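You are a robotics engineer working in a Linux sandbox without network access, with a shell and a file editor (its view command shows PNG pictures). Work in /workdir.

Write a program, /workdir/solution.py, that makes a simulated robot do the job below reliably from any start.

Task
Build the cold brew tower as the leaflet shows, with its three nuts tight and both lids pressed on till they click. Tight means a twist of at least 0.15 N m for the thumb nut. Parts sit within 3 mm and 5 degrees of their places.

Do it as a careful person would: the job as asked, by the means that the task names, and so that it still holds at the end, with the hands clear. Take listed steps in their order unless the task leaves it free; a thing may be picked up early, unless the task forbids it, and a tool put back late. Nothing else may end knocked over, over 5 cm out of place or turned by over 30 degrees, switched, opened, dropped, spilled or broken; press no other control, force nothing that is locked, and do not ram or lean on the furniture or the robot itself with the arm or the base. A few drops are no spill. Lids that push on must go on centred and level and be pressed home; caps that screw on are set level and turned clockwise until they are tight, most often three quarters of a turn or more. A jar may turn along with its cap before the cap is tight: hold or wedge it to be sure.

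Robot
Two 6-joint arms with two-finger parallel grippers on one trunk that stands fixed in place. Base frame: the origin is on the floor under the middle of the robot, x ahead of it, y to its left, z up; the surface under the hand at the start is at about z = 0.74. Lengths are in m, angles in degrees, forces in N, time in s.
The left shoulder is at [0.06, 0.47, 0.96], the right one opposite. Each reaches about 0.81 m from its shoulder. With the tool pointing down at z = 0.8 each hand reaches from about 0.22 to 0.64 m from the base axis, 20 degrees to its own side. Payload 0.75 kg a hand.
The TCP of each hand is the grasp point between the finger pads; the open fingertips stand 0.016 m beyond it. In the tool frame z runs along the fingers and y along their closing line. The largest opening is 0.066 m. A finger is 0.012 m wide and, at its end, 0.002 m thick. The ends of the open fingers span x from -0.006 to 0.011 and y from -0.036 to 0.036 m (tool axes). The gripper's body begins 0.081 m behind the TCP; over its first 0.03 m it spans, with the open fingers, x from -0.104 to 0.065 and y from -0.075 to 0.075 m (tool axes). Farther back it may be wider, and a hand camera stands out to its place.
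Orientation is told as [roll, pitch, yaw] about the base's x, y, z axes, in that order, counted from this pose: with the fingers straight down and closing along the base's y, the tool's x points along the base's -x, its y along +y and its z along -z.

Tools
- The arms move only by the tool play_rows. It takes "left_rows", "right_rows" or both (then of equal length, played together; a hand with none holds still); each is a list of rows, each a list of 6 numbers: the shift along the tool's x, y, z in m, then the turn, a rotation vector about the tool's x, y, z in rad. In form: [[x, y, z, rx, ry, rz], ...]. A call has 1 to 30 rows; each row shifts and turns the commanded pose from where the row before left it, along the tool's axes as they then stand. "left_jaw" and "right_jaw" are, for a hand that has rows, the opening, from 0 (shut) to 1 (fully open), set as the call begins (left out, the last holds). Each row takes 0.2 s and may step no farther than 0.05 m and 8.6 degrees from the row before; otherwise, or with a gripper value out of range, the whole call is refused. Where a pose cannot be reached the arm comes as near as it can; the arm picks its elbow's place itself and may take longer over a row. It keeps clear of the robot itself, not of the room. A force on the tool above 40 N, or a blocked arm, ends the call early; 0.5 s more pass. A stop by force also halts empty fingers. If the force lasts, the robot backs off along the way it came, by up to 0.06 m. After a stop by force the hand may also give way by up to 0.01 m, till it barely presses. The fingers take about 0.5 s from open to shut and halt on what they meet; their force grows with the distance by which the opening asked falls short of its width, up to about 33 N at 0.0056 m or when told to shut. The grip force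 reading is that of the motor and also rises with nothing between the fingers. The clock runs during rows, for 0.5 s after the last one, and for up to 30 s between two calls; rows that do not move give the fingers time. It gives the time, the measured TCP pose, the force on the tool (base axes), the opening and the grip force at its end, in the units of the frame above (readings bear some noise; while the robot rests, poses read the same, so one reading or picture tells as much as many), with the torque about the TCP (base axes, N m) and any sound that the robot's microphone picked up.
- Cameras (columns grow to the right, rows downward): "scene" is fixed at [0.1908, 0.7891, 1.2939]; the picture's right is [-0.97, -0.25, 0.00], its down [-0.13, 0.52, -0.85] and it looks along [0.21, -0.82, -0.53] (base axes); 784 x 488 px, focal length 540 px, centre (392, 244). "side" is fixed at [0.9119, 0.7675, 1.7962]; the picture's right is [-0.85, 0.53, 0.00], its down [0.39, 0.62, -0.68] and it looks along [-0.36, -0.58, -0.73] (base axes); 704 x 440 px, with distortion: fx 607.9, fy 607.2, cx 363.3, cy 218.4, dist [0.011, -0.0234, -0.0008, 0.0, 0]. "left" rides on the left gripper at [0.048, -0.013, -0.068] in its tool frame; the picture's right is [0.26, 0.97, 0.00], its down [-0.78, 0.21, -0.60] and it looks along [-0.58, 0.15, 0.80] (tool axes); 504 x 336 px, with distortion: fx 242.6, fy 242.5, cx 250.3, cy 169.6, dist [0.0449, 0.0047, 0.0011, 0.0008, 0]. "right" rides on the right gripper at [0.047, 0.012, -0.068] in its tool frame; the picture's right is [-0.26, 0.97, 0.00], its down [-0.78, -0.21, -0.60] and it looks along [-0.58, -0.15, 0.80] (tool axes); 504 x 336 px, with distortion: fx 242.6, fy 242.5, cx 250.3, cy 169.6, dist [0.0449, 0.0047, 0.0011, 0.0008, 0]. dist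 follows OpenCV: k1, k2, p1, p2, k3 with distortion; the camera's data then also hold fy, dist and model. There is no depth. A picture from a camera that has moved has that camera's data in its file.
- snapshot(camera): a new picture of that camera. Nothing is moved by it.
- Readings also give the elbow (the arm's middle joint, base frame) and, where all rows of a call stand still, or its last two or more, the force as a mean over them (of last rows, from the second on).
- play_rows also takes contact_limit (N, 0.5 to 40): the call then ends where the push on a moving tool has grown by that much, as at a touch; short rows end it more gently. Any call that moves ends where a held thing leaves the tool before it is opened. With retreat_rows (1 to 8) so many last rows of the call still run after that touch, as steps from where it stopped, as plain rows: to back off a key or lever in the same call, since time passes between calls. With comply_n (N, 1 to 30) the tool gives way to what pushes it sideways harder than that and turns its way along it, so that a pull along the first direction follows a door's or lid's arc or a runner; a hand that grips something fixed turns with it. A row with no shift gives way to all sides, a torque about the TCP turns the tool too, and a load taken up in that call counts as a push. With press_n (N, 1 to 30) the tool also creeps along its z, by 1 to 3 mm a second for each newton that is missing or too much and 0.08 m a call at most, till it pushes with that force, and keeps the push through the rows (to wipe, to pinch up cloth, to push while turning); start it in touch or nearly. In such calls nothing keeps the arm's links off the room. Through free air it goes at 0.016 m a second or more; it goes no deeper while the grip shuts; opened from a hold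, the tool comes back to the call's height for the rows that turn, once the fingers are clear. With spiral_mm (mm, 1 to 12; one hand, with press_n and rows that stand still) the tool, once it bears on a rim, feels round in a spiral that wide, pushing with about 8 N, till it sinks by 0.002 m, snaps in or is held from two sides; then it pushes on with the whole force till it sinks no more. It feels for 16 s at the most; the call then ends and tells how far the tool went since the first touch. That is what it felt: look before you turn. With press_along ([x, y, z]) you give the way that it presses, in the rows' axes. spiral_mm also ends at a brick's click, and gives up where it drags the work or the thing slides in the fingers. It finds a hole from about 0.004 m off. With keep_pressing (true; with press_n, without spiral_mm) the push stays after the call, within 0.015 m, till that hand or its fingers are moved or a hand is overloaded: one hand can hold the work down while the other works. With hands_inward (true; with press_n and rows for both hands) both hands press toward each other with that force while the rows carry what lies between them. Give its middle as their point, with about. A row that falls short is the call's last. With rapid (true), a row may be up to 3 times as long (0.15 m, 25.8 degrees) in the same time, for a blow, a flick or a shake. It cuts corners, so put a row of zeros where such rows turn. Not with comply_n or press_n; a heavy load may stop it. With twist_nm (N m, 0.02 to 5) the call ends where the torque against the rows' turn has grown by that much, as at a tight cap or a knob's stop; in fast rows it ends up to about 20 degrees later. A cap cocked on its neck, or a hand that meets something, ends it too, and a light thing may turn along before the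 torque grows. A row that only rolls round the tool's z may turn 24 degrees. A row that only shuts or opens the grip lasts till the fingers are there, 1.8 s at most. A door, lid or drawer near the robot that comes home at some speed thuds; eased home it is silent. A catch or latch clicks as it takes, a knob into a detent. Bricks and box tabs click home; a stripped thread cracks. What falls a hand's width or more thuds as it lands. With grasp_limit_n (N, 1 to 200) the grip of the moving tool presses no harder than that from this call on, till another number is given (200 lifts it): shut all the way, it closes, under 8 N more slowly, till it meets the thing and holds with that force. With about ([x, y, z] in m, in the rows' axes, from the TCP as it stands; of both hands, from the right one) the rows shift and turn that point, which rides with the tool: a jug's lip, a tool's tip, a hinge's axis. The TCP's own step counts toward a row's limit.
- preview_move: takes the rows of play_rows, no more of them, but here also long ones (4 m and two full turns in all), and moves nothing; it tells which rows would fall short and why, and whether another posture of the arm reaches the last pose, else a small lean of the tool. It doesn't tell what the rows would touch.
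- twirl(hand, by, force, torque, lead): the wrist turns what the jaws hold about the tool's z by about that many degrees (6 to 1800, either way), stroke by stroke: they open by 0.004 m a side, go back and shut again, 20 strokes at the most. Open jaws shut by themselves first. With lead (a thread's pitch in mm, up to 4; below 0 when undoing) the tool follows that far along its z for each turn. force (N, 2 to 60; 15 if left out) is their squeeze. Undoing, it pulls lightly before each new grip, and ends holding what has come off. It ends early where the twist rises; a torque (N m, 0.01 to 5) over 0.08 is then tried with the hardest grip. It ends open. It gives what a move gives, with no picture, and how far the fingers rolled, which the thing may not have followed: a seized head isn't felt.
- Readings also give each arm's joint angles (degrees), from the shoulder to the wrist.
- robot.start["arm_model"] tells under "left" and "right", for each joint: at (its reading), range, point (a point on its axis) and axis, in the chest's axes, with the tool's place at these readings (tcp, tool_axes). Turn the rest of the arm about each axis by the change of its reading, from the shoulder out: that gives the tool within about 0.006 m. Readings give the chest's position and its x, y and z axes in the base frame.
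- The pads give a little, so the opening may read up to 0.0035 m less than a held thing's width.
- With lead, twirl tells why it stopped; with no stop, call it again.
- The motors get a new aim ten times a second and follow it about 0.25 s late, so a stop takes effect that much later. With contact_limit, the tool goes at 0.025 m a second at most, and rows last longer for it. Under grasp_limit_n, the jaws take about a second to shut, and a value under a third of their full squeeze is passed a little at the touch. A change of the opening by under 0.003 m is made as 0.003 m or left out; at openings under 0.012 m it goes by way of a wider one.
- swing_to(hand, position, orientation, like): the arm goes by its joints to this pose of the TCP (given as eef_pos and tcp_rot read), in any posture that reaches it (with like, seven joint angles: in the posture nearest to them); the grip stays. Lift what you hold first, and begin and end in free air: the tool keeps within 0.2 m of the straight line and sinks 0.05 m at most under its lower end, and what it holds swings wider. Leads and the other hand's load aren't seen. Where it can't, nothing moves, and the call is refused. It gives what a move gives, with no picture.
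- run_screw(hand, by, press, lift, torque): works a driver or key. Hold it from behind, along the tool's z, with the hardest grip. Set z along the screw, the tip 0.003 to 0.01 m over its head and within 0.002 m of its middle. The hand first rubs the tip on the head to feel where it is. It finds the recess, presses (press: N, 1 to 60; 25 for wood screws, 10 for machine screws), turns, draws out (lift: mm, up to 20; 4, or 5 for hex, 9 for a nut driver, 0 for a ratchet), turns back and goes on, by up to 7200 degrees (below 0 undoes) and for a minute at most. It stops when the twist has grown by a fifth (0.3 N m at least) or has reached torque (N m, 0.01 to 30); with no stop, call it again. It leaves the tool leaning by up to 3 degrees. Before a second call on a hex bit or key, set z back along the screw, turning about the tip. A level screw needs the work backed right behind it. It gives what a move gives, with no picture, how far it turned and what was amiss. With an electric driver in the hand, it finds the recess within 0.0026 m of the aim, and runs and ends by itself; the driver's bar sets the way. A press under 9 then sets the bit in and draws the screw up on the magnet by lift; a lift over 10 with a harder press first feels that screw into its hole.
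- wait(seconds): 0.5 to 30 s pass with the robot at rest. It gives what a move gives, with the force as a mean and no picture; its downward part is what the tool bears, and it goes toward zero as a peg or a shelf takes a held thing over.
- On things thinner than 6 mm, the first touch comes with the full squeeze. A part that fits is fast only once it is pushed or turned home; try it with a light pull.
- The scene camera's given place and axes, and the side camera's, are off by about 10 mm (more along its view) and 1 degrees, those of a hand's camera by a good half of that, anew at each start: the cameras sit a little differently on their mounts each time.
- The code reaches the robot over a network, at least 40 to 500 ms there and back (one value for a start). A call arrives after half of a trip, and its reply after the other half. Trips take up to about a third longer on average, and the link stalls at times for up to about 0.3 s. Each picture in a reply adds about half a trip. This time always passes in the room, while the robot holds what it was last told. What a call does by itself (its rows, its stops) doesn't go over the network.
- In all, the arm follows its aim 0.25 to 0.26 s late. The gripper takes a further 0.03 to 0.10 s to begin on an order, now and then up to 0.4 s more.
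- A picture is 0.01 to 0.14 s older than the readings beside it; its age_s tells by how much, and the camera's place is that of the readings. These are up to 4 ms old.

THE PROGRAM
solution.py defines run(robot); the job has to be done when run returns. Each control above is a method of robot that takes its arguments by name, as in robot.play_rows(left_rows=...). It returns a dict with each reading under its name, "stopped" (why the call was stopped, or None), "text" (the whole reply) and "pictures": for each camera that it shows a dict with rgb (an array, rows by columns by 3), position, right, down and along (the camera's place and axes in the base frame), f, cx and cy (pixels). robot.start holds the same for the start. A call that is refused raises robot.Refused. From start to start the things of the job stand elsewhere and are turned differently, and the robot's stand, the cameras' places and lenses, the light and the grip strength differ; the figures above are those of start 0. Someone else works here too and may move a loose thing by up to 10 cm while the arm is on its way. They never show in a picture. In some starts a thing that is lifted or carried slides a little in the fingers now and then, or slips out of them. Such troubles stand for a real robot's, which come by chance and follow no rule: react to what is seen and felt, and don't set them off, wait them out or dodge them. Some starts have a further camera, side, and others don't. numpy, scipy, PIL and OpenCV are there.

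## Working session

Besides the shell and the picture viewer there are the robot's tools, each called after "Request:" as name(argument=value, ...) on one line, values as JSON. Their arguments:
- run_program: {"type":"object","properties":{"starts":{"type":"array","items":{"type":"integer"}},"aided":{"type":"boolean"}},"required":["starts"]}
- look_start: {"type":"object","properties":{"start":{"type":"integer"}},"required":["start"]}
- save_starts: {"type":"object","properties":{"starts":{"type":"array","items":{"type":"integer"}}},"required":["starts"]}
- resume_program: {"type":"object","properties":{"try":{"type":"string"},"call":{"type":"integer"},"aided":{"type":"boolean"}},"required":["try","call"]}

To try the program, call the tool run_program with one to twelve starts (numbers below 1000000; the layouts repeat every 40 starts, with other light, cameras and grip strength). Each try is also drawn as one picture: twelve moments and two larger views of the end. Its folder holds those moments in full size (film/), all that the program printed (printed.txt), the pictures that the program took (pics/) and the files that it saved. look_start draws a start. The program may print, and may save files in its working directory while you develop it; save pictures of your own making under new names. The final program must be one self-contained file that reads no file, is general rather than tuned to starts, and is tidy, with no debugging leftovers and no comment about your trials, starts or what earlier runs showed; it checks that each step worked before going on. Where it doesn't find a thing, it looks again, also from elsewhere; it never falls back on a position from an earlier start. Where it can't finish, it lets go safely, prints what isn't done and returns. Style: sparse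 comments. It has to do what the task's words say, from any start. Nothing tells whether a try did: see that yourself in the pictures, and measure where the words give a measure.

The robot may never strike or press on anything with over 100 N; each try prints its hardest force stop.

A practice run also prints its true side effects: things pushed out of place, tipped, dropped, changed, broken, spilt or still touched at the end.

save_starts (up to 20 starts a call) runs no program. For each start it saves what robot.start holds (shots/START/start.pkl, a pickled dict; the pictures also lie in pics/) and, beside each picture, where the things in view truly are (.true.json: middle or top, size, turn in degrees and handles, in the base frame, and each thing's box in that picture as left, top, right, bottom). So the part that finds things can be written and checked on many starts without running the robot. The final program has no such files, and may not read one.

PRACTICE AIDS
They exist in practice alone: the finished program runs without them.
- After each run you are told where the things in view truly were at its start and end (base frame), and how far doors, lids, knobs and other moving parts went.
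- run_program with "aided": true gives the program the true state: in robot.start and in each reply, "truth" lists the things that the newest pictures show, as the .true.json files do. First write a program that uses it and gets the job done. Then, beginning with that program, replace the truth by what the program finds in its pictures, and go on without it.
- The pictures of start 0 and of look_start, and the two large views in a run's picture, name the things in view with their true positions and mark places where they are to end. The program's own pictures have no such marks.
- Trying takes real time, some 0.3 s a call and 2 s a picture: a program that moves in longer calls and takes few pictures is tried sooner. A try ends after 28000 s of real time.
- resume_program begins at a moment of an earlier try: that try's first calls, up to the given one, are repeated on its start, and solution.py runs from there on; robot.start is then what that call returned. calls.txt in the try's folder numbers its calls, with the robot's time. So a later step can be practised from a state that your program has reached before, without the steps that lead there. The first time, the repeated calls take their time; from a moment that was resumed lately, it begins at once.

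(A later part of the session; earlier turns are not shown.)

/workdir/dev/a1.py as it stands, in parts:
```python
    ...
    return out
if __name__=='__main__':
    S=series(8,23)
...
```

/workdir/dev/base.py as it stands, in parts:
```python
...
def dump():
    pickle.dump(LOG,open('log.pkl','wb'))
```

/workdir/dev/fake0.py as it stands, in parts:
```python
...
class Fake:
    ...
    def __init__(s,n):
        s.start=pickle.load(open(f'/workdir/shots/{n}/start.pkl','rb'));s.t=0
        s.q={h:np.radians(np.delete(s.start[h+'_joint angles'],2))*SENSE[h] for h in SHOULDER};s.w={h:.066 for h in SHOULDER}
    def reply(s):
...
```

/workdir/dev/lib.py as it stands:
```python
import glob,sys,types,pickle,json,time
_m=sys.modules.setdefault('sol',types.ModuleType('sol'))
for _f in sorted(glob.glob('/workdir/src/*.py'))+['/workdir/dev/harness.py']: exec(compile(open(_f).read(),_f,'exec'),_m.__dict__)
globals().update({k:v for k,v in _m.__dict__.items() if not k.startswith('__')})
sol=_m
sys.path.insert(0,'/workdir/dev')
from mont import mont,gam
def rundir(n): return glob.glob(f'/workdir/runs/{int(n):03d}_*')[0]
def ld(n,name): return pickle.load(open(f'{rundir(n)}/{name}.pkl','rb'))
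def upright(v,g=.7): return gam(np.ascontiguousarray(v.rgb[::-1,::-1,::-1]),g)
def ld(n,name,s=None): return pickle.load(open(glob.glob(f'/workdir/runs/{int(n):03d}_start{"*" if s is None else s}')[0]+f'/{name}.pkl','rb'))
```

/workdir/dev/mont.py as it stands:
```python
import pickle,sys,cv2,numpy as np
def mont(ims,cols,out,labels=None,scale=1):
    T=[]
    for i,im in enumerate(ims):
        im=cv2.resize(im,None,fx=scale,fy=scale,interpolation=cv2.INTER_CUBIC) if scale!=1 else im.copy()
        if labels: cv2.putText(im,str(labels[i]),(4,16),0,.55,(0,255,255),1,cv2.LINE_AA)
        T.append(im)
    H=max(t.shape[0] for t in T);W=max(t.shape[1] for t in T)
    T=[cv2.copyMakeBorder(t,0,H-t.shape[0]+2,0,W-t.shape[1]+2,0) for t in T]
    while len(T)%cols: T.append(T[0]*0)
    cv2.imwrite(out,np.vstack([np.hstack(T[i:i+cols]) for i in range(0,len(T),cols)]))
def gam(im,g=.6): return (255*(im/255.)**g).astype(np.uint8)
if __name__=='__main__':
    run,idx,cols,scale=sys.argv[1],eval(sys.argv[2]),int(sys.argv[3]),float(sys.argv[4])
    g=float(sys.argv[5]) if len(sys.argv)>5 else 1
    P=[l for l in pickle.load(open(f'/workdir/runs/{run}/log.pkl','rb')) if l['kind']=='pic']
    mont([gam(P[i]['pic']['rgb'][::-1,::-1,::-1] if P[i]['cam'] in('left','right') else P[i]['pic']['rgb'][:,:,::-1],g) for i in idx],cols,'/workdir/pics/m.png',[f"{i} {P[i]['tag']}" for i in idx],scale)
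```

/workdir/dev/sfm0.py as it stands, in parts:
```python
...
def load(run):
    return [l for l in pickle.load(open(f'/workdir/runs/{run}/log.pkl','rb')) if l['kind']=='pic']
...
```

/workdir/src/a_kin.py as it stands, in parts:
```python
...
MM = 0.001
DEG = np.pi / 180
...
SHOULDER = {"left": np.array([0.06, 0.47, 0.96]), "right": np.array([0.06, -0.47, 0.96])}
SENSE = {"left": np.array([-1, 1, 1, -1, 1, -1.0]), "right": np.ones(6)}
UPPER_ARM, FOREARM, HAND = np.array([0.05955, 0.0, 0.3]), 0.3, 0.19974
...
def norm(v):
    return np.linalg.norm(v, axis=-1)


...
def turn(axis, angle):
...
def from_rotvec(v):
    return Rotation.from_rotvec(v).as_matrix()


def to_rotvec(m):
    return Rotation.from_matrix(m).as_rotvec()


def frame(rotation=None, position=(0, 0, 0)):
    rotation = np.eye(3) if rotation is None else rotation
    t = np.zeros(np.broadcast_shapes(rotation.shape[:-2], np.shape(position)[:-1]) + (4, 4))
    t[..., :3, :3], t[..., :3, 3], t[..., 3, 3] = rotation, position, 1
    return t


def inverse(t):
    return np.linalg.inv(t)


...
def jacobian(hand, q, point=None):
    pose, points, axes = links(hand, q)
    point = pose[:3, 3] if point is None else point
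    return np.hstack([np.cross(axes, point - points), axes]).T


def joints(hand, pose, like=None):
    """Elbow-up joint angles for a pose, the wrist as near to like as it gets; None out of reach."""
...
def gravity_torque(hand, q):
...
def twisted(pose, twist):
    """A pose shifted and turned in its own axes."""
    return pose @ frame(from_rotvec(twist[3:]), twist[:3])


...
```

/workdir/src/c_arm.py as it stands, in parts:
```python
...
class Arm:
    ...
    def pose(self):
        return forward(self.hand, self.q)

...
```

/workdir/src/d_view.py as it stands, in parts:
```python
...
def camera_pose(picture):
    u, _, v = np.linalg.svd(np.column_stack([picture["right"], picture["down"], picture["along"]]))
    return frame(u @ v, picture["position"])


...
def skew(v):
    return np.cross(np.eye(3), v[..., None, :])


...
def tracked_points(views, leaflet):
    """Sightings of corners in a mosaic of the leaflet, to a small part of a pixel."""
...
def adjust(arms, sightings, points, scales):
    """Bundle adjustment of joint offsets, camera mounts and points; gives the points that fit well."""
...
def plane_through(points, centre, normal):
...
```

View /workdir/pics/leaf.png

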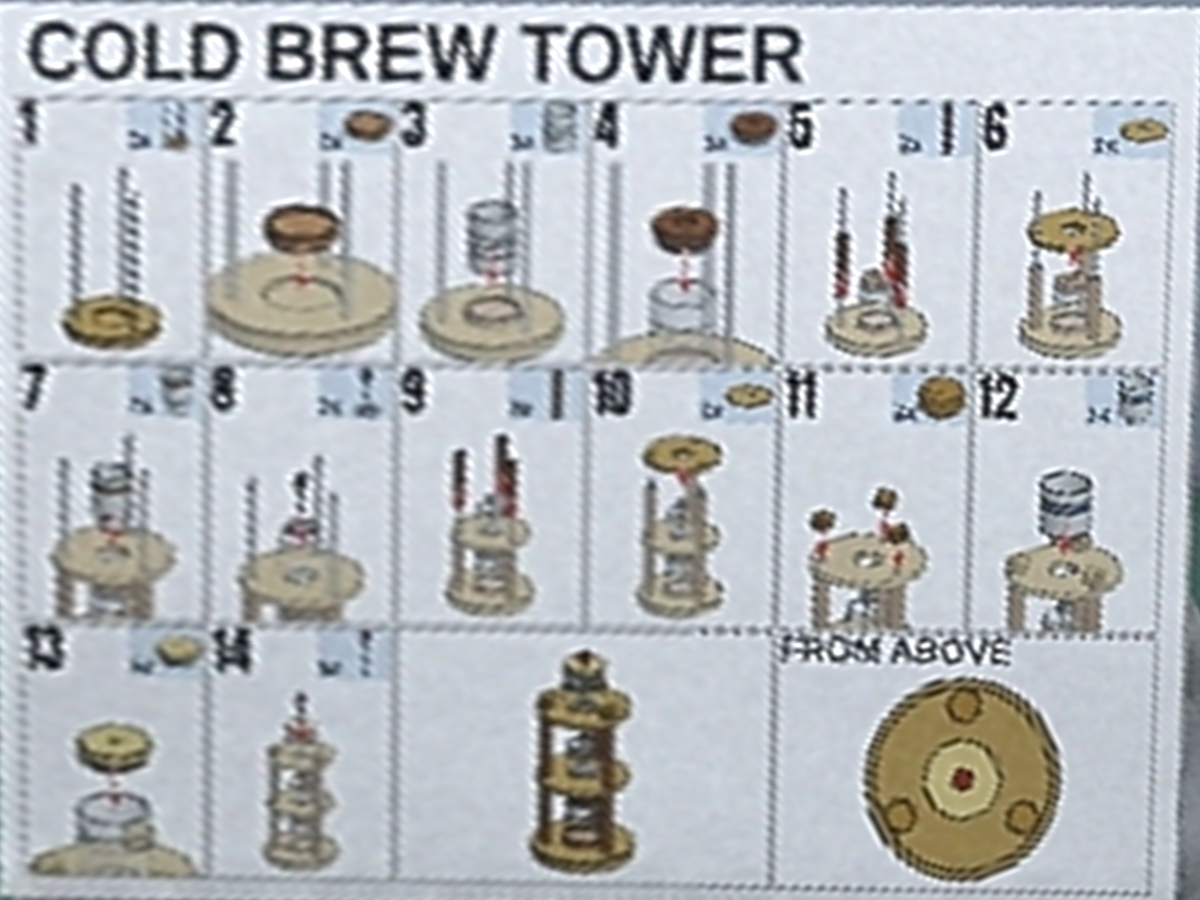

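```bash
cd /workdir/dev; cat > v1.py <<'E'
from lib import *
s=int(sys.argv[1])
arms,leaflet,views,survey,truths=ld(8,'survey',s)
mont([upright(v) for v in survey],4,'/workdir/pics/m.png',list(range(len(survey))),0.95)
for t in truths[-1]: print(t)
E
python3 v1.py 8; cat ../runs/008_start8/say.txt | head -60
```

```text
{'name': 'tower base', 'centre': [0.535, 0.128, 0.858], 'size': [0.15, 0.15, 0.235], 'yaw': -170.0, 'tilt': 0, 'foot_top_z': [0.74, 0.975]}
{'name': 'bamboo sleeve', 'centre': [0.615, 0.519, 0.792], 'size': [0.018, 0.017, 0.095], 'yaw': 91.0, 'tilt': 0, 'foot_top_z': [0.745, 0.84]}
{'name': 'bamboo sleeve', 'centre': [0.616, 0.469, 0.792], 'size': [0.018, 0.017, 0.095], 'yaw': 91.0, 'tilt': 0, 'foot_top_z': [0.745, 0.84]}
{'name': 'bamboo sleeve', 'centre': [0.616, 0.419, 0.792], 'size': [0.018, 0.017, 0.095], 'yaw': 91.0, 'tilt': 0, 'foot_top_z': [0.745, 0.84]}
{'name': 'bamboo sleeve', 'centre': [0.617, 0.369, 0.792], 'size': [0.018, 0.017, 0.095], 'yaw': 91.0, 'tilt': 0, 'foot_top_z': [0.745, 0.84]}
{'name': 'bamboo sleeve', 'centre': [0.618, 0.319, 0.792], 'size': [0.018, 0.017, 0.095], 'yaw': 91.0, 'tilt': 0, 'foot_top_z': [0.745, 0.84]}
{'name': 'bamboo sleeve', 'centre': [0.618, 0.269, 0.792], 'size': [0.018, 0.017, 0.095], 'yaw': 91.0, 'tilt': 0, 'foot_top_z': [0.745, 0.84]}
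{'name': 'round shelf', 'centre': [0.409, 0.47, 0.759], 'size': [0.136, 0.136, 0.008], 'yaw': -89.0, 'tilt': 0, 'foot_top_z': [0.755, 0.763]}
{'name': 'round shelf', 'centre': [0.411, 0.312, 0.759], 'size': [0.136, 0.136, 0.008], 'yaw': -89.0, 'tilt': 0, 'foot_top_z': [0.755, 0.763]}
{'name': 'cork coaster', 'centre': [0.419, -0.087, 0.751], 'size': [0.058, 0.058, 0.013], 'yaw': 34.0, 'tilt': 0, 'foot_top_z': [0.745, 0.758]}
{'name': 'coffee beaker', 'centre': [0.587, -0.11, 0.775], 'size': [0.05, 0.05, 0.06], 'yaw': -96.0, 'tilt': 0, 'foot_top_z': [0.745, 0.805]}
{'name': 'narrow brew cup', 'centre': [0.725, -0.255, 0.772], 'size': [0.046, 0.046, 0.064], 'yaw': -161.0, 'tilt': 0, 'foot_top_z': [0.74, 0.804]}
{'name': 'filter disc', 'centre': [0.473, -0.403, 0.771], 'size': [0.037, 0.037, 0.062], 'yaw': -57.0, 'tilt': 0, 'foot_top_z': [0.74, 0.801]}
{'name': 'wide water tank', 'centre': [0.509, -0.222, 0.781], 'size': [0.058, 0.058, 0.072], 'yaw': 95.0, 'tilt': 0, 'foot_top_z': [0.745, 0.817]}
{'name': 'drip needle', 'centre': [0.486, -0.29, 0.789], 'size': [0.016, 0.016, 0.089], 'yaw': 87.0, 'tilt': 2, 'foot_top_z': [0.745, 0.834]}
{'name': 'thumb nut', 'centre': [0.536, 0.472, 0.754], 'size': [0.025, 0.025, 0.018], 'yaw': 91.0, 'tilt': 0, 'foot_top_z': [0.745, 0.763]}
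[0 0] read 109
[0 0] /workdir/runs/008_start8 2
[3 5] travel left 2 [ 0.1  -0.04  0.06 -0.1   0.22  0.5 ] 1.1
[4 9] travel right 2 [-0.15 -0.15 -0.03  0.06  0.06 -0.32] 1.1
[5 13] travel left 2 [ 0.17 -0.25  0.13 -0.28  0.07  0.51] 1.9
[6 13] ODD snapshot {'taken': ''}
[7 16] travel left 2 [ 0.07  0.02 -0.28  0.01  0.3  -0.33] 1.6
[8 16] ODD snapshot {'taken': ''}
[9 18] travel left 2 [ 0.07 -0.17  0.33  0.16 -0.04 -0.23] 1.5
[10 18] ODD snapshot {'taken': ''}
[11 22] travel left 2 [-0.05 -0.12  0.45 -0.3  -0.07  0.06] 1.8
[12 22] ODD snapshot {'taken': ''}
[14 26] travel left 3 [ 0.07  0.04  0.12 -0.31 -0.12  0.34] 0.5
[15 26] ODD snapshot {'taken': ''}
[16 31] travel left 2 [ 0.06  0.15 -0.21 -0.06  0.12  0.1 ] 0.6
[17 31] ODD snapshot {'taken': ''}
[18 35] travel left 2 [ 0.05 -0.06  0.26 -0.23 -0.07 -0.01] 1.5
[19 35] ODD snapshot {'taken': ''}
[20 37] travel left 2 [-0.04  0.05 -0.42 -0.1   0.31  0.2 ] 1.8
[21 37] ODD snapshot {'taken': ''}
[22 41] travel left 2 [-0.05  0.2  -0.07 -0.13  0.06 -0.02] 2.0
[23 41] ODD snapshot {'taken': ''}
[24 44] travel left 2 [ 0.08  0.02  0.07 -0.16 -0.15  0.41] 0.6
[25 44] ODD snapshot {'taken': ''}
[26 47] travel left 2 [ 0.11 -0.32  0.48 -0.21 -0.32 -0.08] 1.0
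[27 47] ODD snapshot {'taken': ''}
[28 53] travel left 2 [-0.39 -0.2   0.23  0.08 -0.16 -0.34] 1.8
[29 56] travel right 2 [-0.01 -0.25  0.22 -0.06 -0.25 -0.28] 0.7
[30 56] ODD snapshot {'taken': ''}
[31 58] travel right 2 [ 0.01 -0.23  0.53  0.41 -0.14 -0.17] 1.2
[32 58] ODD snapshot {'taken': ''}
[33 61] travel right 2 [-0.07  0.15 -0.26 -0.01  0.22  0.37] 0.9
[34 61] ODD snapshot {'taken': ''}
[35 66] travel right 2 [-0.06 -0.07  0.16  0.12  0.07 -0.08] 0.8
[36 66] ODD snapshot {'taken': ''}
[37 69] travel right 2 [ 0.   -0.23  0.46  0.17 -0.62 -0.36] 0.6
[38 69] ODD snapshot {'taken': ''}
[40 76] travel right 3 [ 0.07 -0.38  0.57 -0.43 -0.23  0.67] 1.6
[41 76] ODD snapshot {'taken': ''}
[42 79] travel right 2 [ 0.03 -0.38  0.65 -0.28 -0.28  0.4 ] 1.3
[43 79] ODD snapshot {'taken': ''}
[44 83] travel right 2 [ 0.02 -0.62  1.32 -0.12 -0.69  0.24] 1.3
[45 83] ODD snapshot {'taken': ''}
[46 86] travel right 2 [ 0.07 -0.23  0.49 -0.49 -0.35  0.52] 0.9
[47 86] ODD snapshot {'taken': ''}
[48 88] travel right 2 [ 0.   -0.53  1.01 -0.18 -0.42  0.42] 1.7
[49 88] ODD snapshot {'taken': ''}
[50 91] travel right 2 [ 0.05 -0.65  1.2  -0.4  -0.38  0.62] 1.4
[51 91] ODD snapshot {'taken': ''}
[52 96] travel right 2 [-0.02 -0.08  0.11 -0.2  -0.12 -0.35] 0.8
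[52 96] (array([0.79, 0.03, 0.88]), array([ 0.86,  0.11, -0.5 ])) [3.89 3.36 2.79 6.77 2.85 3.8 ]
[52 96] [-1.53 -0.03 -0.07  3.38 -0.82 -2.51] [ 2.49  0.99 14.32] [-0.06  0.52  0.24]
[52 96] [-1.04  0.08 -0.29  2.14  1.02  0.51] [-3.64  5.99 12.35] [-0.27  0.04  0.09]
[52 96] survey 0.36 0.47 0.25 25.0
[53 104] travel left 2 [-0.24 -0.37  0.13  0.07  0.07 -0.1 ] 1.6
[54 104] ODD snapshot {'taken': ''}
[54 104] survey 0.36 0.3 0.25 25.0
[55 107] travel left 2 [ 0.17 -0.5   0.29 -0.18 -0.11 -0.3 ] 1.4
[56 107] ODD snapshot {'taken': ''}
[56 107] survey 0.36 0.13 0.25 35.0
```

View /workdir/pics/m.png

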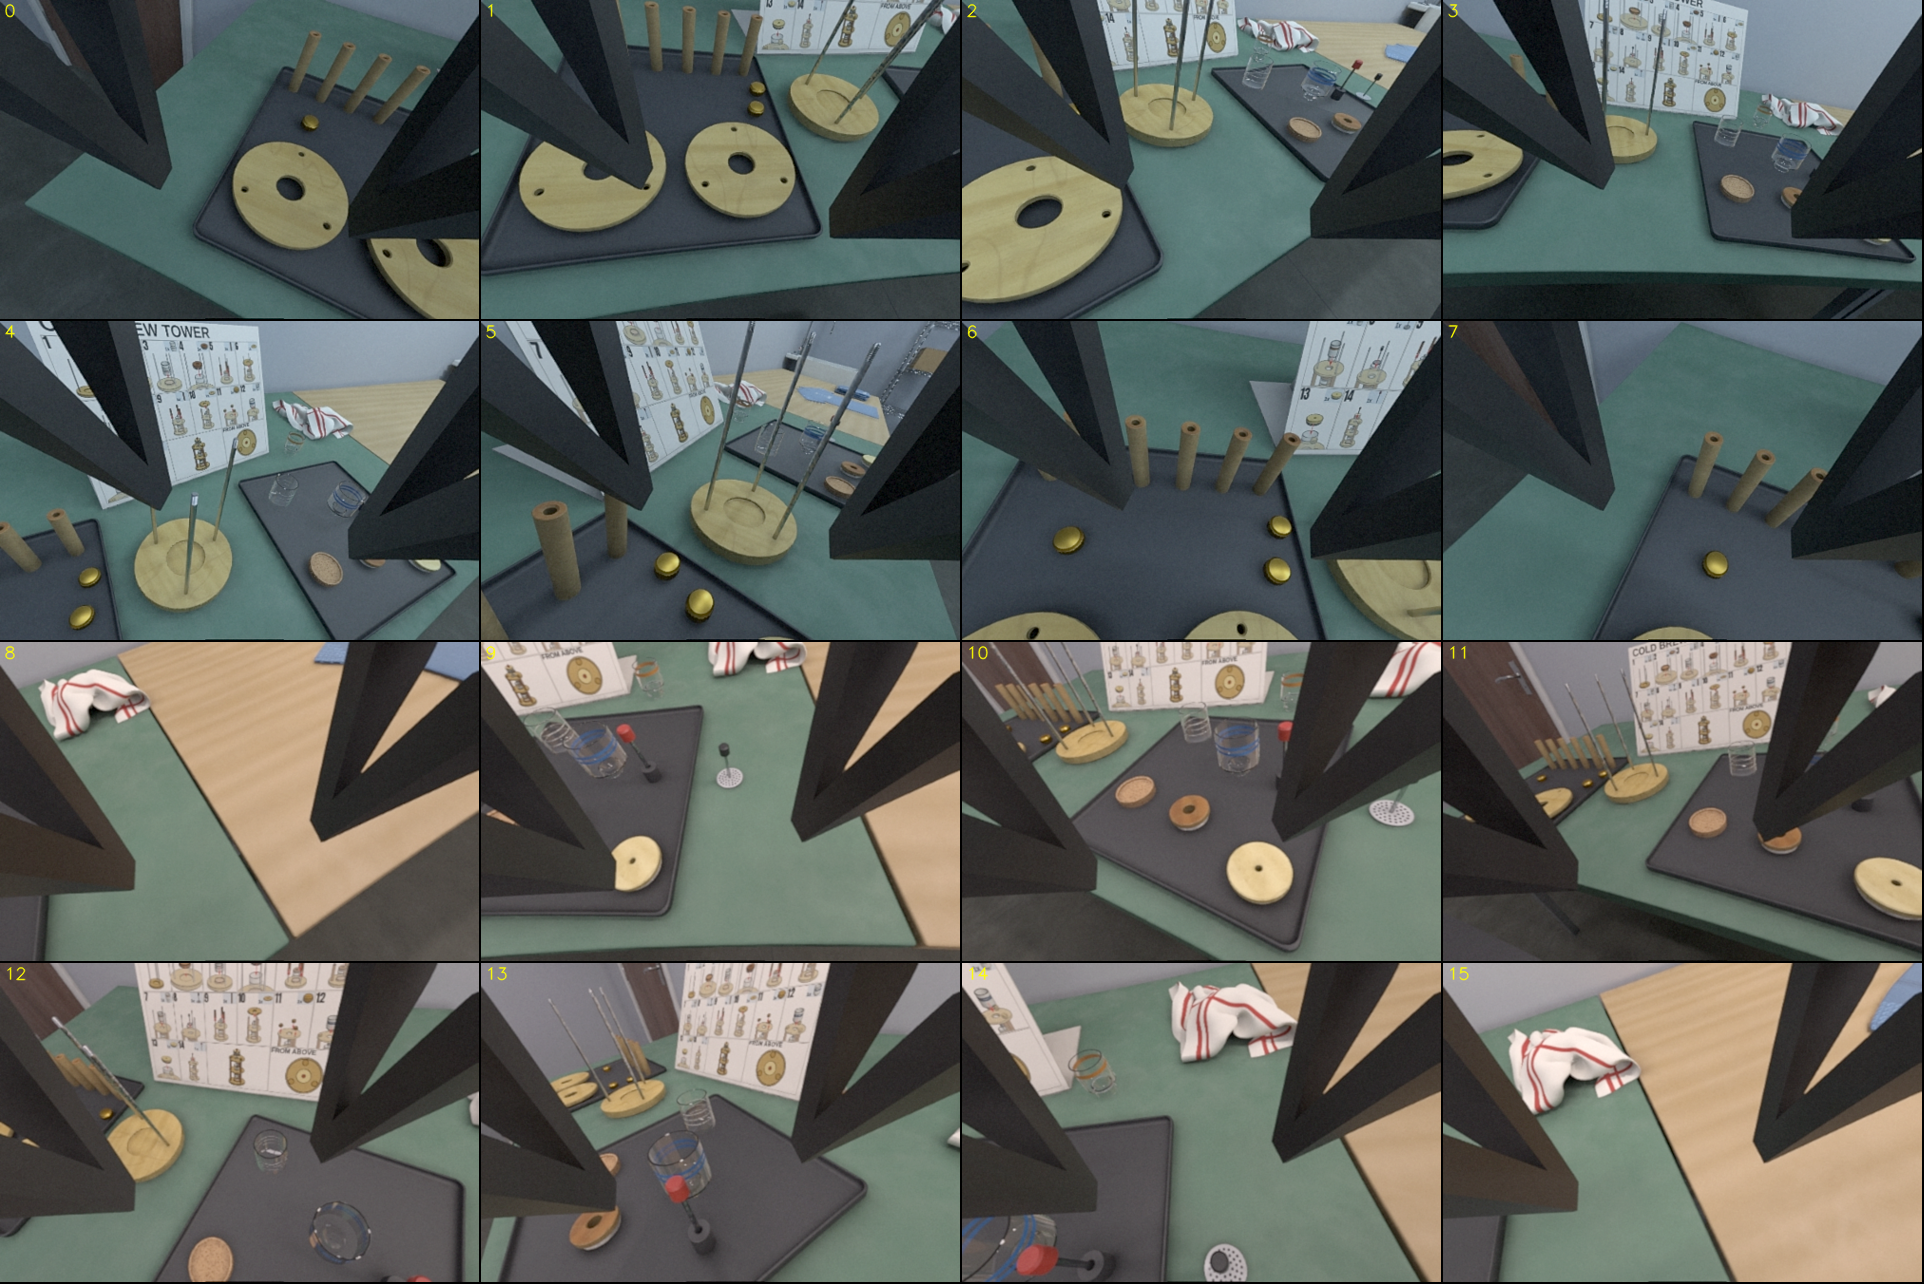

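```bash
cd /workdir/dev; cat > c1.py <<'E'
from lib import *
from scipy.optimize import least_squares
out={}
for s in (8,14,20,23):
    arms,leaflet,views,survey,truths=ld(8,'survey',s)
    sol.ENCODER=0.6*DEG
    for _ in range(2):
        S,P=tracked_points(views,leaflet)
        pts,play=adjust(arms,S,P,(1,.4,.2,.2,.2))
        leaflet=plane_through(pts,*leaflet)
    S,P=tracked_points(views,leaflet)
    D=[]
    for v,(ids,flat) in S.items():
        p=(P[ids]-v.eye)@v.pose[:3,:3];seen=p[:,:2]/p[:,2:];miss=(flat-seen)*v.focal[0]
        w=1/np.hypot(.15,norm(miss))
        slope=np.dstack([np.broadcast_to(np.eye(2),(len(p),2,2)),-seen])*(v.focal[0]*w[:,None]/p[:,2:])[...,None]
        J=np.dstack([-slope,slope@skew(p)]).reshape(-1,6)
        C=np.linalg.inv(J.T@J)
        D.append(dict(hand=v.arm.hand,r=v.readings[v.arm.hand],pose=v.pose,C=C,mount=v.arm.nominal_mount,i=views.index(v),n=len(ids),res=np.median(norm(miss))))
    out[s]=(D,leaflet)
    print(s,len(D),np.array([d['res'] for d in D]),[d['n'] for d in D]);print(np.array([np.sqrt(np.diag(d['C']))*np.repeat([1000,1/DEG],3) for d in D]).mean(0))
pickle.dump(out,open('c1.pkl','wb'))
E
time python3 c1.py
```

```text
8 22 [0.07 0.07 0.07 0.07 0.07 0.07 0.11 0.09 0.07 0.06 0.08 0.08 0.1  0.07 0.11 0.15 0.07 0.06 0.05 0.07 0.07 0.08] [143, 128, 76, 123, 166, 109, 121, 150, 164, 156, 162, 183, 183, 182, 167, 153, 180, 185, 120, 79, 126, 90]
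[0.4  0.4  0.17 0.05 0.05 0.03]
14 22 [0.1  0.08 0.08 0.09 0.12 0.13 0.08 0.07 0.07 0.07 0.06 0.07 0.07 0.07 0.05 0.06 0.06 0.06 0.07 0.09 0.08 0.09] [158, 188, 176, 175, 169, 161, 149, 116, 86, 115, 60, 113, 130, 136, 89, 141, 130, 143, 116, 136, 154, 163]
[0.27 0.32 0.17 0.05 0.03 0.02]
20 22 [0.08 0.06 0.05 0.07 0.07 0.07 0.08 0.08 0.06 0.06 0.07 0.07 0.07 0.08 0.07 0.09 0.09 0.07 0.09 0.15 0.08 0.08] [158, 128, 78, 134, 172, 122, 99, 146, 163, 145, 166, 183, 168, 123, 112, 180, 180, 187, 157, 129, 121, 88]
[0.39 0.39 0.17 0.05 0.05 0.02]
23 22 [0.06 0.07 0.08 0.06 0.06 0.06 0.1  0.07 0.06 0.05 0.05 0.08 0.08 0.06 0.09 0.16 0.06 0.06 0.06 0.06 0.07 0.08] [166, 162, 169, 111, 111, 166, 169, 159, 176, 149, 125, 172, 157, 169, 148, 113, 134, 145, 106, 119, 174, 149]
[0.24 0.23 0.12 0.03 0.03 0.02]
real	0m14.355s
user	0m14.700s
sys	0m0.497s
```

```bash
cd /workdir/dev; cat > c2.py <<'E'
from lib import *
from scipy.optimize import least_squares
O=pickle.load(open('c1.pkl','rb'))
def lastdir(s):
    C=ld(8,'calls',s);prev={};d={};out=[]
    for k,name,kw,o in C:
        if name=='snapshot': out.append(d[kw['camera']].copy());continue
        for h in SHOULDER:
            q=np.radians(np.delete(o[h+'_joint angles'],2))*SENSE[h]
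            if h in prev and abs(q-prev[h]).max()>.02: d[h]=np.sign(q-prev[h])
            prev[h]=q
    return out
def fk(h,q,geo):
    q=np.asarray(q)
    T=frame(from_rotvec(geo[3:6]),SHOULDER[h]+geo[:3])
    T=T@frame(turn(2,q[0]))@frame(turn(1,q[1]))@frame(turn(1,q[2]),UPPER_ARM+[0,0,geo[6]])@frame(turn(2,q[3]),[0,0,FOREARM+geo[7]])@frame(turn(1,q[4]))@frame(turn(2,q[5]))@frame(None,[0,0,HAND])
    return T
def fit(s,use,verbose=False):
    D,leaf=O[s];dirs=lastdir(s)
    groups={'off':(6,3*DEG),'mt':(3,7*MM),'mr':(3,.6*DEG),'flex':(6,.3*DEG),'back':(6,.3*DEG),'gsign':(6,.3*DEG),'gain':(6,.01),'sin2':(12,.3*DEG),'base':(6,np.repeat([3*MM,.5*DEG],3)),'len':(2,2*MM)}
    names=['off','mt','mr']+use
    sig=np.concatenate([np.ones(groups[n][0])*groups[n][1] for n in names]);N=len(sig)
    def unpack(x):
        p={n:np.zeros(groups[n][0]) for n in groups};i=0
        for n in names: p[n]=x[i:i+groups[n][0]]*sig[i:i+groups[n][0]];i+=groups[n][0]
        return p
    def res(x,raw=False):
        P={'left':unpack(x[:N]),'right':unpack(x[N:2*N])};g=x[2*N:]*.01;R=[]
        for d in D:
            p=P[d['hand']];r=d['r'];G=d.setdefault('G',gravity_torque(d['hand'],r))
            q=r+p['off']+p['flex']*G+p['back']*dirs[d['i']]+p['gsign']*np.tanh(G/.05)+p['gain']*r+p['sin2'][:6]*np.sin(2*r)+p['sin2'][6:]*np.cos(2*r)
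            T=fk(d['hand'],q,np.r_[p['base'],p['len']])@twisted(d['mount'],np.r_[p['mt'],p['mr']])
            W=from_rotvec(g[3:6]);M=frame(W@d['pose'][:3,:3],leaf[0]+g[:3]+(1+g[6])*W@(d['pose'][:3,3]-leaf[0]))
            E=inverse(T)@M;e=np.r_[E[:3,3],to_rotvec(E[:3,:3])]
            if 'L' not in d:
                J=np.kron(np.eye(2),T[:3,:3].T)@jacobian(d['hand'],r,T[:3,3]);d['J']=J
                d['L']=np.linalg.inv(np.linalg.cholesky(d['C']+(.015*DEG)**2*J@J.T))
            R.append(e if raw else d['L']@e)
        return np.array(R) if raw else np.r_[np.concatenate(R),x[:2*N]]
    r=least_squares(res,np.zeros(2*N+7),method='lm',max_nfev=(2*N+8)*6)
    ev=2*r.cost+np.linalg.slogdet(r.jac.T@r.jac)[1]
    if verbose:
        for k,h in enumerate(SHOULDER):
            p=unpack(r.x[k*N:(k+1)*N]);print(h,*[f"{n} {p[n]/(MM if n in('mt','len') else .01 if n=='gain' else np.repeat([MM,DEG],3) if n=='base' else DEG)}" for n in names],sep='\n   ')
    return round(2*r.cost),round(ev)
if __name__=='__main__':
  for use in ([],['flex'],['back'],['gsign'],['gain'],['sin2'],['base'],['len']):
    print(use,[fit(s,use) for s in O],flush=True)
E
time python3 c2.py
```

```text
[] [(1027, 1306), (337, 619), (641, 918), (990, 1275)]
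['flex'] [(982, 1295), (226, 542), (545, 856), (890, 1210)]
['back'] [(783, 1147), (259, 629), (411, 775), (618, 990)]
['gsign'] [(1007, 1307), (265, 570), (609, 909), (866, 1173)]
['gain'] [(951, 1302), (205, 561), (551, 901), (838, 1197)]
['sin2'] [(864, 1259), (201, 600), (437, 830), (673, 1077)]
['base'] [(1025, 1324), (196, 499), (538, 836), (892, 1199)]
['len'] [(1019, 1312), (244, 541), (622, 914), (915, 1216)]
real	0m58.362s
user	0m58.502s
sys	0m0.044s
```

```bash
cd /workdir/dev; cat >> c2.py <<'E'
E
sed -i 's/    return round(2\*r.cost),round(ev)/    fit.res=res(r.x,True);fit.w=res(r.x)[:6*len(D)].reshape(-1,6);fit.g=r.x[-7:]\n    return round(2*r.cost),round(ev)/' c2.py
cat > c3.py <<'E'
from c2 import *
for s in (8,23):
    print(s,fit(s,['back','flex'],True),fit.g);D=O[s][0];dirs=lastdir(s)
    for d,e,w in zip(D,fit.res,fit.w): print(d['hand'][0],np.degrees(d['r']).round(),e*np.repeat([1000,1/DEG],3),round((w**2).sum()),np.degrees(np.linalg.solve(d['J'],e)),dirs[d['i']])
E
python3 c3.py; cat ../runs/008_start8/pics/*left.json | head -c 900
```

```text
left
   off [-1.49 -0.06  0.38  3.37 -0.82 -2.48]
   mt [ 2.6   0.95 13.85]
   mr [-0.07  0.55  0.26]
   back [0.03 0.01 0.   0.04 0.02 0.06]
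   flex [ 0.   -0.01 -0.09 -0.01 -0.04  0.  ]
right
   off [-0.98 -0.08  1.16  2.18  1.03  0.49]
   mt [-3.68  6.07 12.28]
   mr [-0.24  0.03  0.08]
   back [ 0.01 -0.02  0.11  0.06  0.06  0.01]
   flex [ 0.    0.04 -0.43  0.04  0.28  0.  ]
8 (748, 1144) [ 0.08  0.06 -0.02 -0.04 -0.08  0.17 -0.72]
l [-27.   7.  98. -19.  34.  41.] [-0.17  0.16 -0.11 -0.07  0.07 -0.03] 14 [-0.02 -0.06  0.05  0.03 -0.08 -0.11] [-1.  1. -1. -1. -1.  1.]
l [-42.  13.  83.  24.  46.  29.] [ 0.01  0.12 -0.14  0.05  0.09  0.07] 23 [-0.04 -0.01  0.01  0.21  0.04 -0.17] [-1.  1. -1.  1.  1. -1.]
l [-46.  38.  43.  17.  63.  28.] [-0.47 -0.53  0.19 -0.05  0.02  0.07] 6 [-0.03 -0.11  0.36  0.1  -0.29 -0.09] [-1.  1. -1. -1.  1. -1.]
l [-20.  36.  46. -39.  72.   8.] [-0.11  0.04  0.28 -0.   -0.02 -0.05] 15 [-0.01  0.08 -0.13 -0.03  0.02 -0.05] [ 1. -1.  1. -1.  1. -1.]
l [ -4.  40.  52. -59.  80.  25.] [-0.09  0.1  -0.15  0.03  0.08 -0.01] 15 [ 0.    0.   -0.05  0.08  0.04 -0.11] [ 1. -1.  1. -1. -1.  1.]
l [-21.  32.  49. -15.  62.  87.] [-0.16  0.34 -0.74 -0.04  0.03  0.04] 36 [ 0.03 -0.21  0.29 -0.06 -0.12  0.08] [-1. -1. -1.  1. -1.  1.]
l [-58.  33.  57.  28.  56. -45.] [ 0.23 -0.07  0.39 -0.09 -0.03 -0.  ] 20 [ 0.03 -0.01  0.07  0.08 -0.13 -0.03] [-1.  1.  1.  1. -1. -1.]
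l [-58.  36.  45.  27.  71. -47.] [-0.19  0.09 -0.16  0.04  0.01  0.04] 5 [-0.02  0.08 -0.17 -0.03  0.14  0.06] [ 1.  1. -1. -1.  1. -1.]
l [-41.  22.  56.  -3.  53. -81.] [ 0.22  0.44 -0.05  0.   -0.07 -0.  ] 5 [ 0.04 -0.12  0.21 -0.03 -0.14  0.08] [ 1. -1.  1. -1. -1. -1.]
l [-45.   6.  96.   7.  27. -56.] [ 0.41 -0.24 -0.26  0.2  -0.07  0.08] 75 [ 0.04 -0.01  0.06 -0.47  0.    0.54] [-1. -1.  1.  1. -1.  1.]
l [ -55.   38.   54.   42.   44. -129.] [ 0.88 -0.16  0.44 -0.05 -0.   -0.05] 27 [-0.01 -0.04  0.26  0.26 -0.14 -0.34] [-1.  1. -1.  1.  1. -1.]
r [ -8.  24.  77.  62.  80. -28.] [ 0.09 -0.12  0.62 -0.06  0.2   0.2 ] 223 [ 0.02  0.07  0.02  0.31 -0.05 -0.09] [ 1.  1. -1.  1. -1. -1.]
r [ -5.  41.  56.  62.  85. -36.] [-0.19 -0.15 -0.17  0.01 -0.1  -0.17] 104 [ 0.01 -0.08  0.1  -0.17 -0.07 -0.08] [ 1.  1. -1.  1.  1. -1.]
r [ -2.   8. 103.  69.  62. -28.] [ 0.34  0.09 -0.47  0.09 -0.14 -0.06] 52 [-0.   -0.05 -0.08 -0.25  0.1   0.26] [ 1. -1.  1.  1. -1.  1.]
r [ 11.  35.  49.  13.  65. -96.] [-0.05 -0.82  0.06 -0.01 -0.01 -0.  ] 13 [-0.06  0.05  0.03  0.05 -0.07 -0.08] [ 1.  1. -1. -1.  1. -1.]
r [ -15.   29.   74.   53.   62. -148.] [-0.32  0.28  0.12 -0.    0.02 -0.04] 4 [ 0.02 -0.01 -0.06 -0.02  0.02  0.02] [-1. -1.  1.  1. -1. -1.]
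r [ 53.  22.  73. -42.  62.  -4.] [ 0.12 -0.7   0.25 -0.12 -0.01  0.01] 13 [-0.04 -0.07  0.25 -0.07 -0.28  0.12] [ 1.  1.  1. -1. -1.  1.]
r [ 58.  29.  62. -45.  81.   2.] [-0.2  -0.03 -0.03 -0.05  0.07 -0.01] 6 [-0.02 -0.05  0.06  0.04 -0.07 -0.07] [ 1.  1. -1. -1.  1.  1.]
r [41. 45. 32. -4. 65. 42.] [ 0.07  0.38  0.12  0.08 -0.07 -0.02] 6 [-0.04  0.22 -0.48  0.07  0.36 -0.05] [-1.  1. -1.  1. -1.  1.]
r [ 46.   8.  86. -27.  40. 105.] [ 0.66 -0.39 -0.65  0.05 -0.07  0.02] 21 [ 0.08  0.08 -0.23  0.11  0.18 -0.02] [ 1. -1.  1. -1. -1.  1.]
r [ 58.  38.  51. -45.  50. 134.] [ 0.86  0.06  0.52 -0.12 -0.12  0.06] 34 [-0.06  0.14 -0.36  0.16  0.25 -0.14] [ 1.  1. -1. -1.  1.  1.]
r [ 64.  48.  35. -57.  70. 143.] [ 0.47 -0.74 -0.24 -0.12  0.   -0.09] 16 [ 0.01  0.53 -1.09  0.17  0.45 -0.57] [ 1.  1. -1. -1.  1.  1.]
left
   off [-0.   -0.    0.59 -1.78 -3.65  3.07]
   mt [ 1.67 -7.37  3.  ]
   mr [-0.04 -0.07  0.09]
   back [-0.01  0.01  0.06  0.06  0.06 -0.01]
   flex [ 0.    0.01 -0.09  0.03  0.05  0.  ]
right
   off [ 0.56  0.66 -0.22 -3.27 -0.34  3.34]
   mt [  4.11  -1.24 -11.32]
   mr [-0.39 -0.74 -0.42]
   back [0.01 0.08 0.1  0.06 0.06 0.09]
   flex [ 0.   -0.03  0.01  0.21 -0.24  0.  ]
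23 (565, 970) [ 0.03  0.08 -0.23  0.08  0.17  0.09  0.5 ]
l [-22.  23.  69. -40.  55.  -8.] [-0.19  0.3   0.36  0.02  0.   -0.16] 63 [ 0.04  0.09 -0.12 -0.12  0.02 -0.05] [-1.  1. -1. -1. -1. -1.]
l [-20.  35.  49. -40.  70.   9.] [-0.12  0.43  0.15 -0.07 -0.01 -0.02] 22 [ 0.02  0.06 -0.16 -0.    0.01 -0.05] [ 1.  1. -1.  1.  1.  1.]
l [ -4.  40.  52. -59.  80.  26.] [ 0.03 -0.3   0.    0.08  0.06  0.09] 42 [-0.03 -0.02  0.02  0.11  0.02  0.  ] [ 0. -1.  1. -1. -1.  1.]
l [-41.  42.  36.   1.  67.  21.] [-0.39  0.01 -0.25  0.01  0.05 -0.04] 18 [-0.04 -0.1   0.16  0.04 -0.05 -0.12] [-1.  1. -1.  1. -1.  1.]
l [-46.  38.  44.  17.  63.  29.] [ 0.16  0.77  0.01  0.06 -0.03  0.03] 20 [-0.03  0.18 -0.46 -0.01  0.34  0.09] [-1. -1.  1.  1. -1.  1.]
l [-42.  13.  84.  24.  46.  29.] [ 0.37  0.26  0.1  -0.02 -0.02 -0.05] 6 [ 0.03  0.04 -0.13 -0.13  0.06  0.13] [ 1. -1.  1.  1. -1.  1.]
l [-21.  33.  49. -15.  62.  88.] [ 0.03 -0.12 -0.4  -0.04  0.05 -0.02] 15 [ 0.05 -0.07  0.11 -0.07 -0.07  0.03] [ 1.  1. -1. -1.  1.  1.]
l [-58.  35.  47.  28.  70. -48.] [ 0.61  0.34  0.02  0.06  0.03 -0.09] 38 [ 0.07 -0.15  0.22 -0.1  -0.09 -0.03] [-1.  1. -1.  1.  1. -1.]
l [-46.   6.  97.   9.  27. -59.] [ 0.21  0.38  0.11  0.1  -0.04  0.06] 18 [ 0.09 -0.01 -0.02 -0.36  0.04  0.45] [ 1. -1.  1. -1. -1. -1.]
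l [ -54.   34.   56.   27.   43. -101.] [ 0.27 -0.16  0.01 -0.03 -0.11  0.08] 31 [-0.02 -0.01  0.07  0.11 -0.08  0.02] [-1.  1. -1.  1.  1. -1.]
l [ -55.   38.   54.   42.   43. -129.] [ 0.98 -0.05  0.22 -0.01 -0.05  0.07] 14 [-0.01 -0.07  0.3   0.18 -0.15 -0.16] [-1.  1. -1.  1.  1. -1.]
r [ -8.  24.  77.  62.  80. -28.] [ 0.42  0.1  -0.11  0.01 -0.03  0.1 ] 24 [ 0.   -0.01 -0.04  0.02  0.04  0.14] [ 1.  1. -1.  1. -1. -1.]
r [ -5.  41.  56.  62.  85. -37.] [-0.6   0.09  0.11 -0.01  0.03 -0.17] 70 [-0.01  0.06 -0.06 -0.07 -0.02 -0.15] [ 1.  1. -1.  1.  1. -1.]
r [ -2.   7. 103.  70.  62. -28.] [-0.45 -0.07  0.22 -0.11  0.05  0.01] 23 [-0.01  0.    0.1   0.12 -0.12 -0.17] [ 1. -1.  1.  1. -1.  1.]
r [ 11.  36.  46.  13.  66. -96.] [-0.11  0.09  0.42  0.04  0.05  0.04] 17 [ 0.04  0.14 -0.24 -0.06  0.16  0.09] [ 1.  1. -1. -1.  1. -1.]
r [ -15.   30.   73.   53.   62. -147.] [-0.06 -0.76  0.45 -0.15  0.   -0.  ] 22 [ 0.    0.16 -0.13  0.14  0.08 -0.09] [-1. -1.  1.  1. -1. -1.]
r [ 52.  22.  73. -41.  62.  -4.] [ 0.61 -0.74 -0.44 -0.02 -0.05 -0.  ] 31 [ 0.04 -0.14  0.37 -0.14 -0.16  0.25] [ 1.  1.  1. -1. -1.  1.]
r [ 58.  28.  62. -45.  81.   2.] [ 0.58 -0.49 -0.38 -0.07 -0.09 -0.02] 10 [ 0.07 -0.13  0.34 -0.13 -0.14  0.26] [ 1.  1. -1. -1.  1.  1.]
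r [41. 46. 30. -5. 66. 42.] [ 0.1  -0.13  0.29  0.01 -0.09 -0.02] 7 [ 0.01  0.22 -0.4  -0.04  0.26  0.04] [-1.  1. -1.  1. -1.  1.]
r [ 46.   8.  86. -27.  40. 105.] [-0.37  0.47  0.05  0.1   0.08  0.09] 13 [-0.07 -0.13  0.25  0.05 -0.28 -0.02] [ 1. -1.  1. -1. -1.  1.]
r [ 58.  39.  49. -45.  51. 133.] [ 0.28  0.4  -0.04  0.1   0.02  0.01] 17 [-0.04 -0.12  0.16  0.04 -0.16 -0.03] [ 1.  1. -1. -1.  1.  1.]
r [ 64.  49.  34. -56.  70. 142.] [-0.11  0.43 -0.18 -0.03  0.08 -0.  ] 30 [ 0.03 -0.18  0.34 -0.13 -0.06  0.14] [ 1.  1. -1. -1.  1.  1.]
{"position": [0.3131, 0.2948, 1.0862], "right": [-0.2549, 0.9668, 0.0133], "down": [0.7856, 0.1991, 0.5858], "along": [0.5638, 0.1598, -0.8103], "f": 242.6, "cx": 250.3, "cy": 169.6, "fy": 242.5, "dist": [0.0449, 0.0047, 0.0011, 0.0008, 0], "model": "radial", "age_s": 0.027}{"position": [0.4428, 0.2614, 1.0473], "right": [0.657, 0.7537, -0.0173], "down": [0.1396, -0.099, 0.9852], "along": [0.7409, -0.6497, -0.1703], "f": 242.6, "cx": 250.3, "cy": 169.6, "fy": 242.5, "dist": [0.0449, 0.0047, 0.0011, 0.0008, 0], "model": "radial", "age_s": 0.048}{"position": [0.4478, 0.2016, 1.087], "right": [0.7224, 0.4482, 0.5265], "down": [-0.212, -0.5812, 0.7856], "along": [0.6582, -0.6792, -0.3248], "f": 242.6, "cx": 250.3, "cy": 169.6, "fy": 242.5, "dist": [0.0449, 0.0047, 0.0011, 0.0008, 0], "model": "radial", "age_s": 0.047}{"position": [0.4863, 0.0983, 1.0795], "right": [0.7501, 0.519, 0.4096], "d
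```

```bash
cd /workdir/dev; ls ../runs/008_start8/pics | head -8; ls ../runs/008_start8/pics | wc -l; cat > c4.py <<'E'
from c2 import *
import c2
for s in O:
    D=O[s][0];F=sorted(glob.glob(f'/workdir/runs/008_start{s}/pics/*.json'));F=[f for f in F if 'true' not in f and '000_' not in f]
    ch=[]
    for d in D:
        pic=json.load(open(F[d['i']]));assert d['hand'] in F[d['i']]
        r=joints(d['hand'],camera_pose(pic)@inverse(d['mount']),d['r']);ch.append(np.degrees(r-d['r']));d['r']=r
    print(s,np.std(ch,0))
for use in ([],['flex'],['back'],['gsign'],['gain'],['sin2'],['base'],['len']):
    print(use,[fit(s,use) for s in O],flush=True)
E
python3 c4.py
```

```text
000_left.json
000_left.png
000_right.json
000_right.png
000_scene.json
000_scene.png
000_side.json
000_side.png
84
8 [0.1  0.24 0.44 0.21 0.22 0.26]
14 [0.12 0.25 0.51 0.2  0.29 0.27]
20 [0.08 0.16 0.36 0.17 0.19 0.2 ]
23 [0.14 0.25 0.52 0.16 0.3  0.25]
[] [(99, 377), (242, 524), (376, 653), (340, 626)]
['flex'] [(93, 406), (197, 514), (206, 517), (295, 615)]
['back'] [(85, 449), (225, 594), (285, 649), (242, 614)]
['gsign'] [(95, 395), (212, 516), (283, 582), (287, 595)]
['gain'] [(86, 437), (184, 539), (183, 533), (222, 582)]
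['sin2'] [(80, 474), (182, 581), (187, 580), (224, 628)]
['base'] [(82, 381), (160, 463), (198, 496), (227, 534)]
['len'] [(94, 387), (174, 471), (357, 649), (294, 596)]
```

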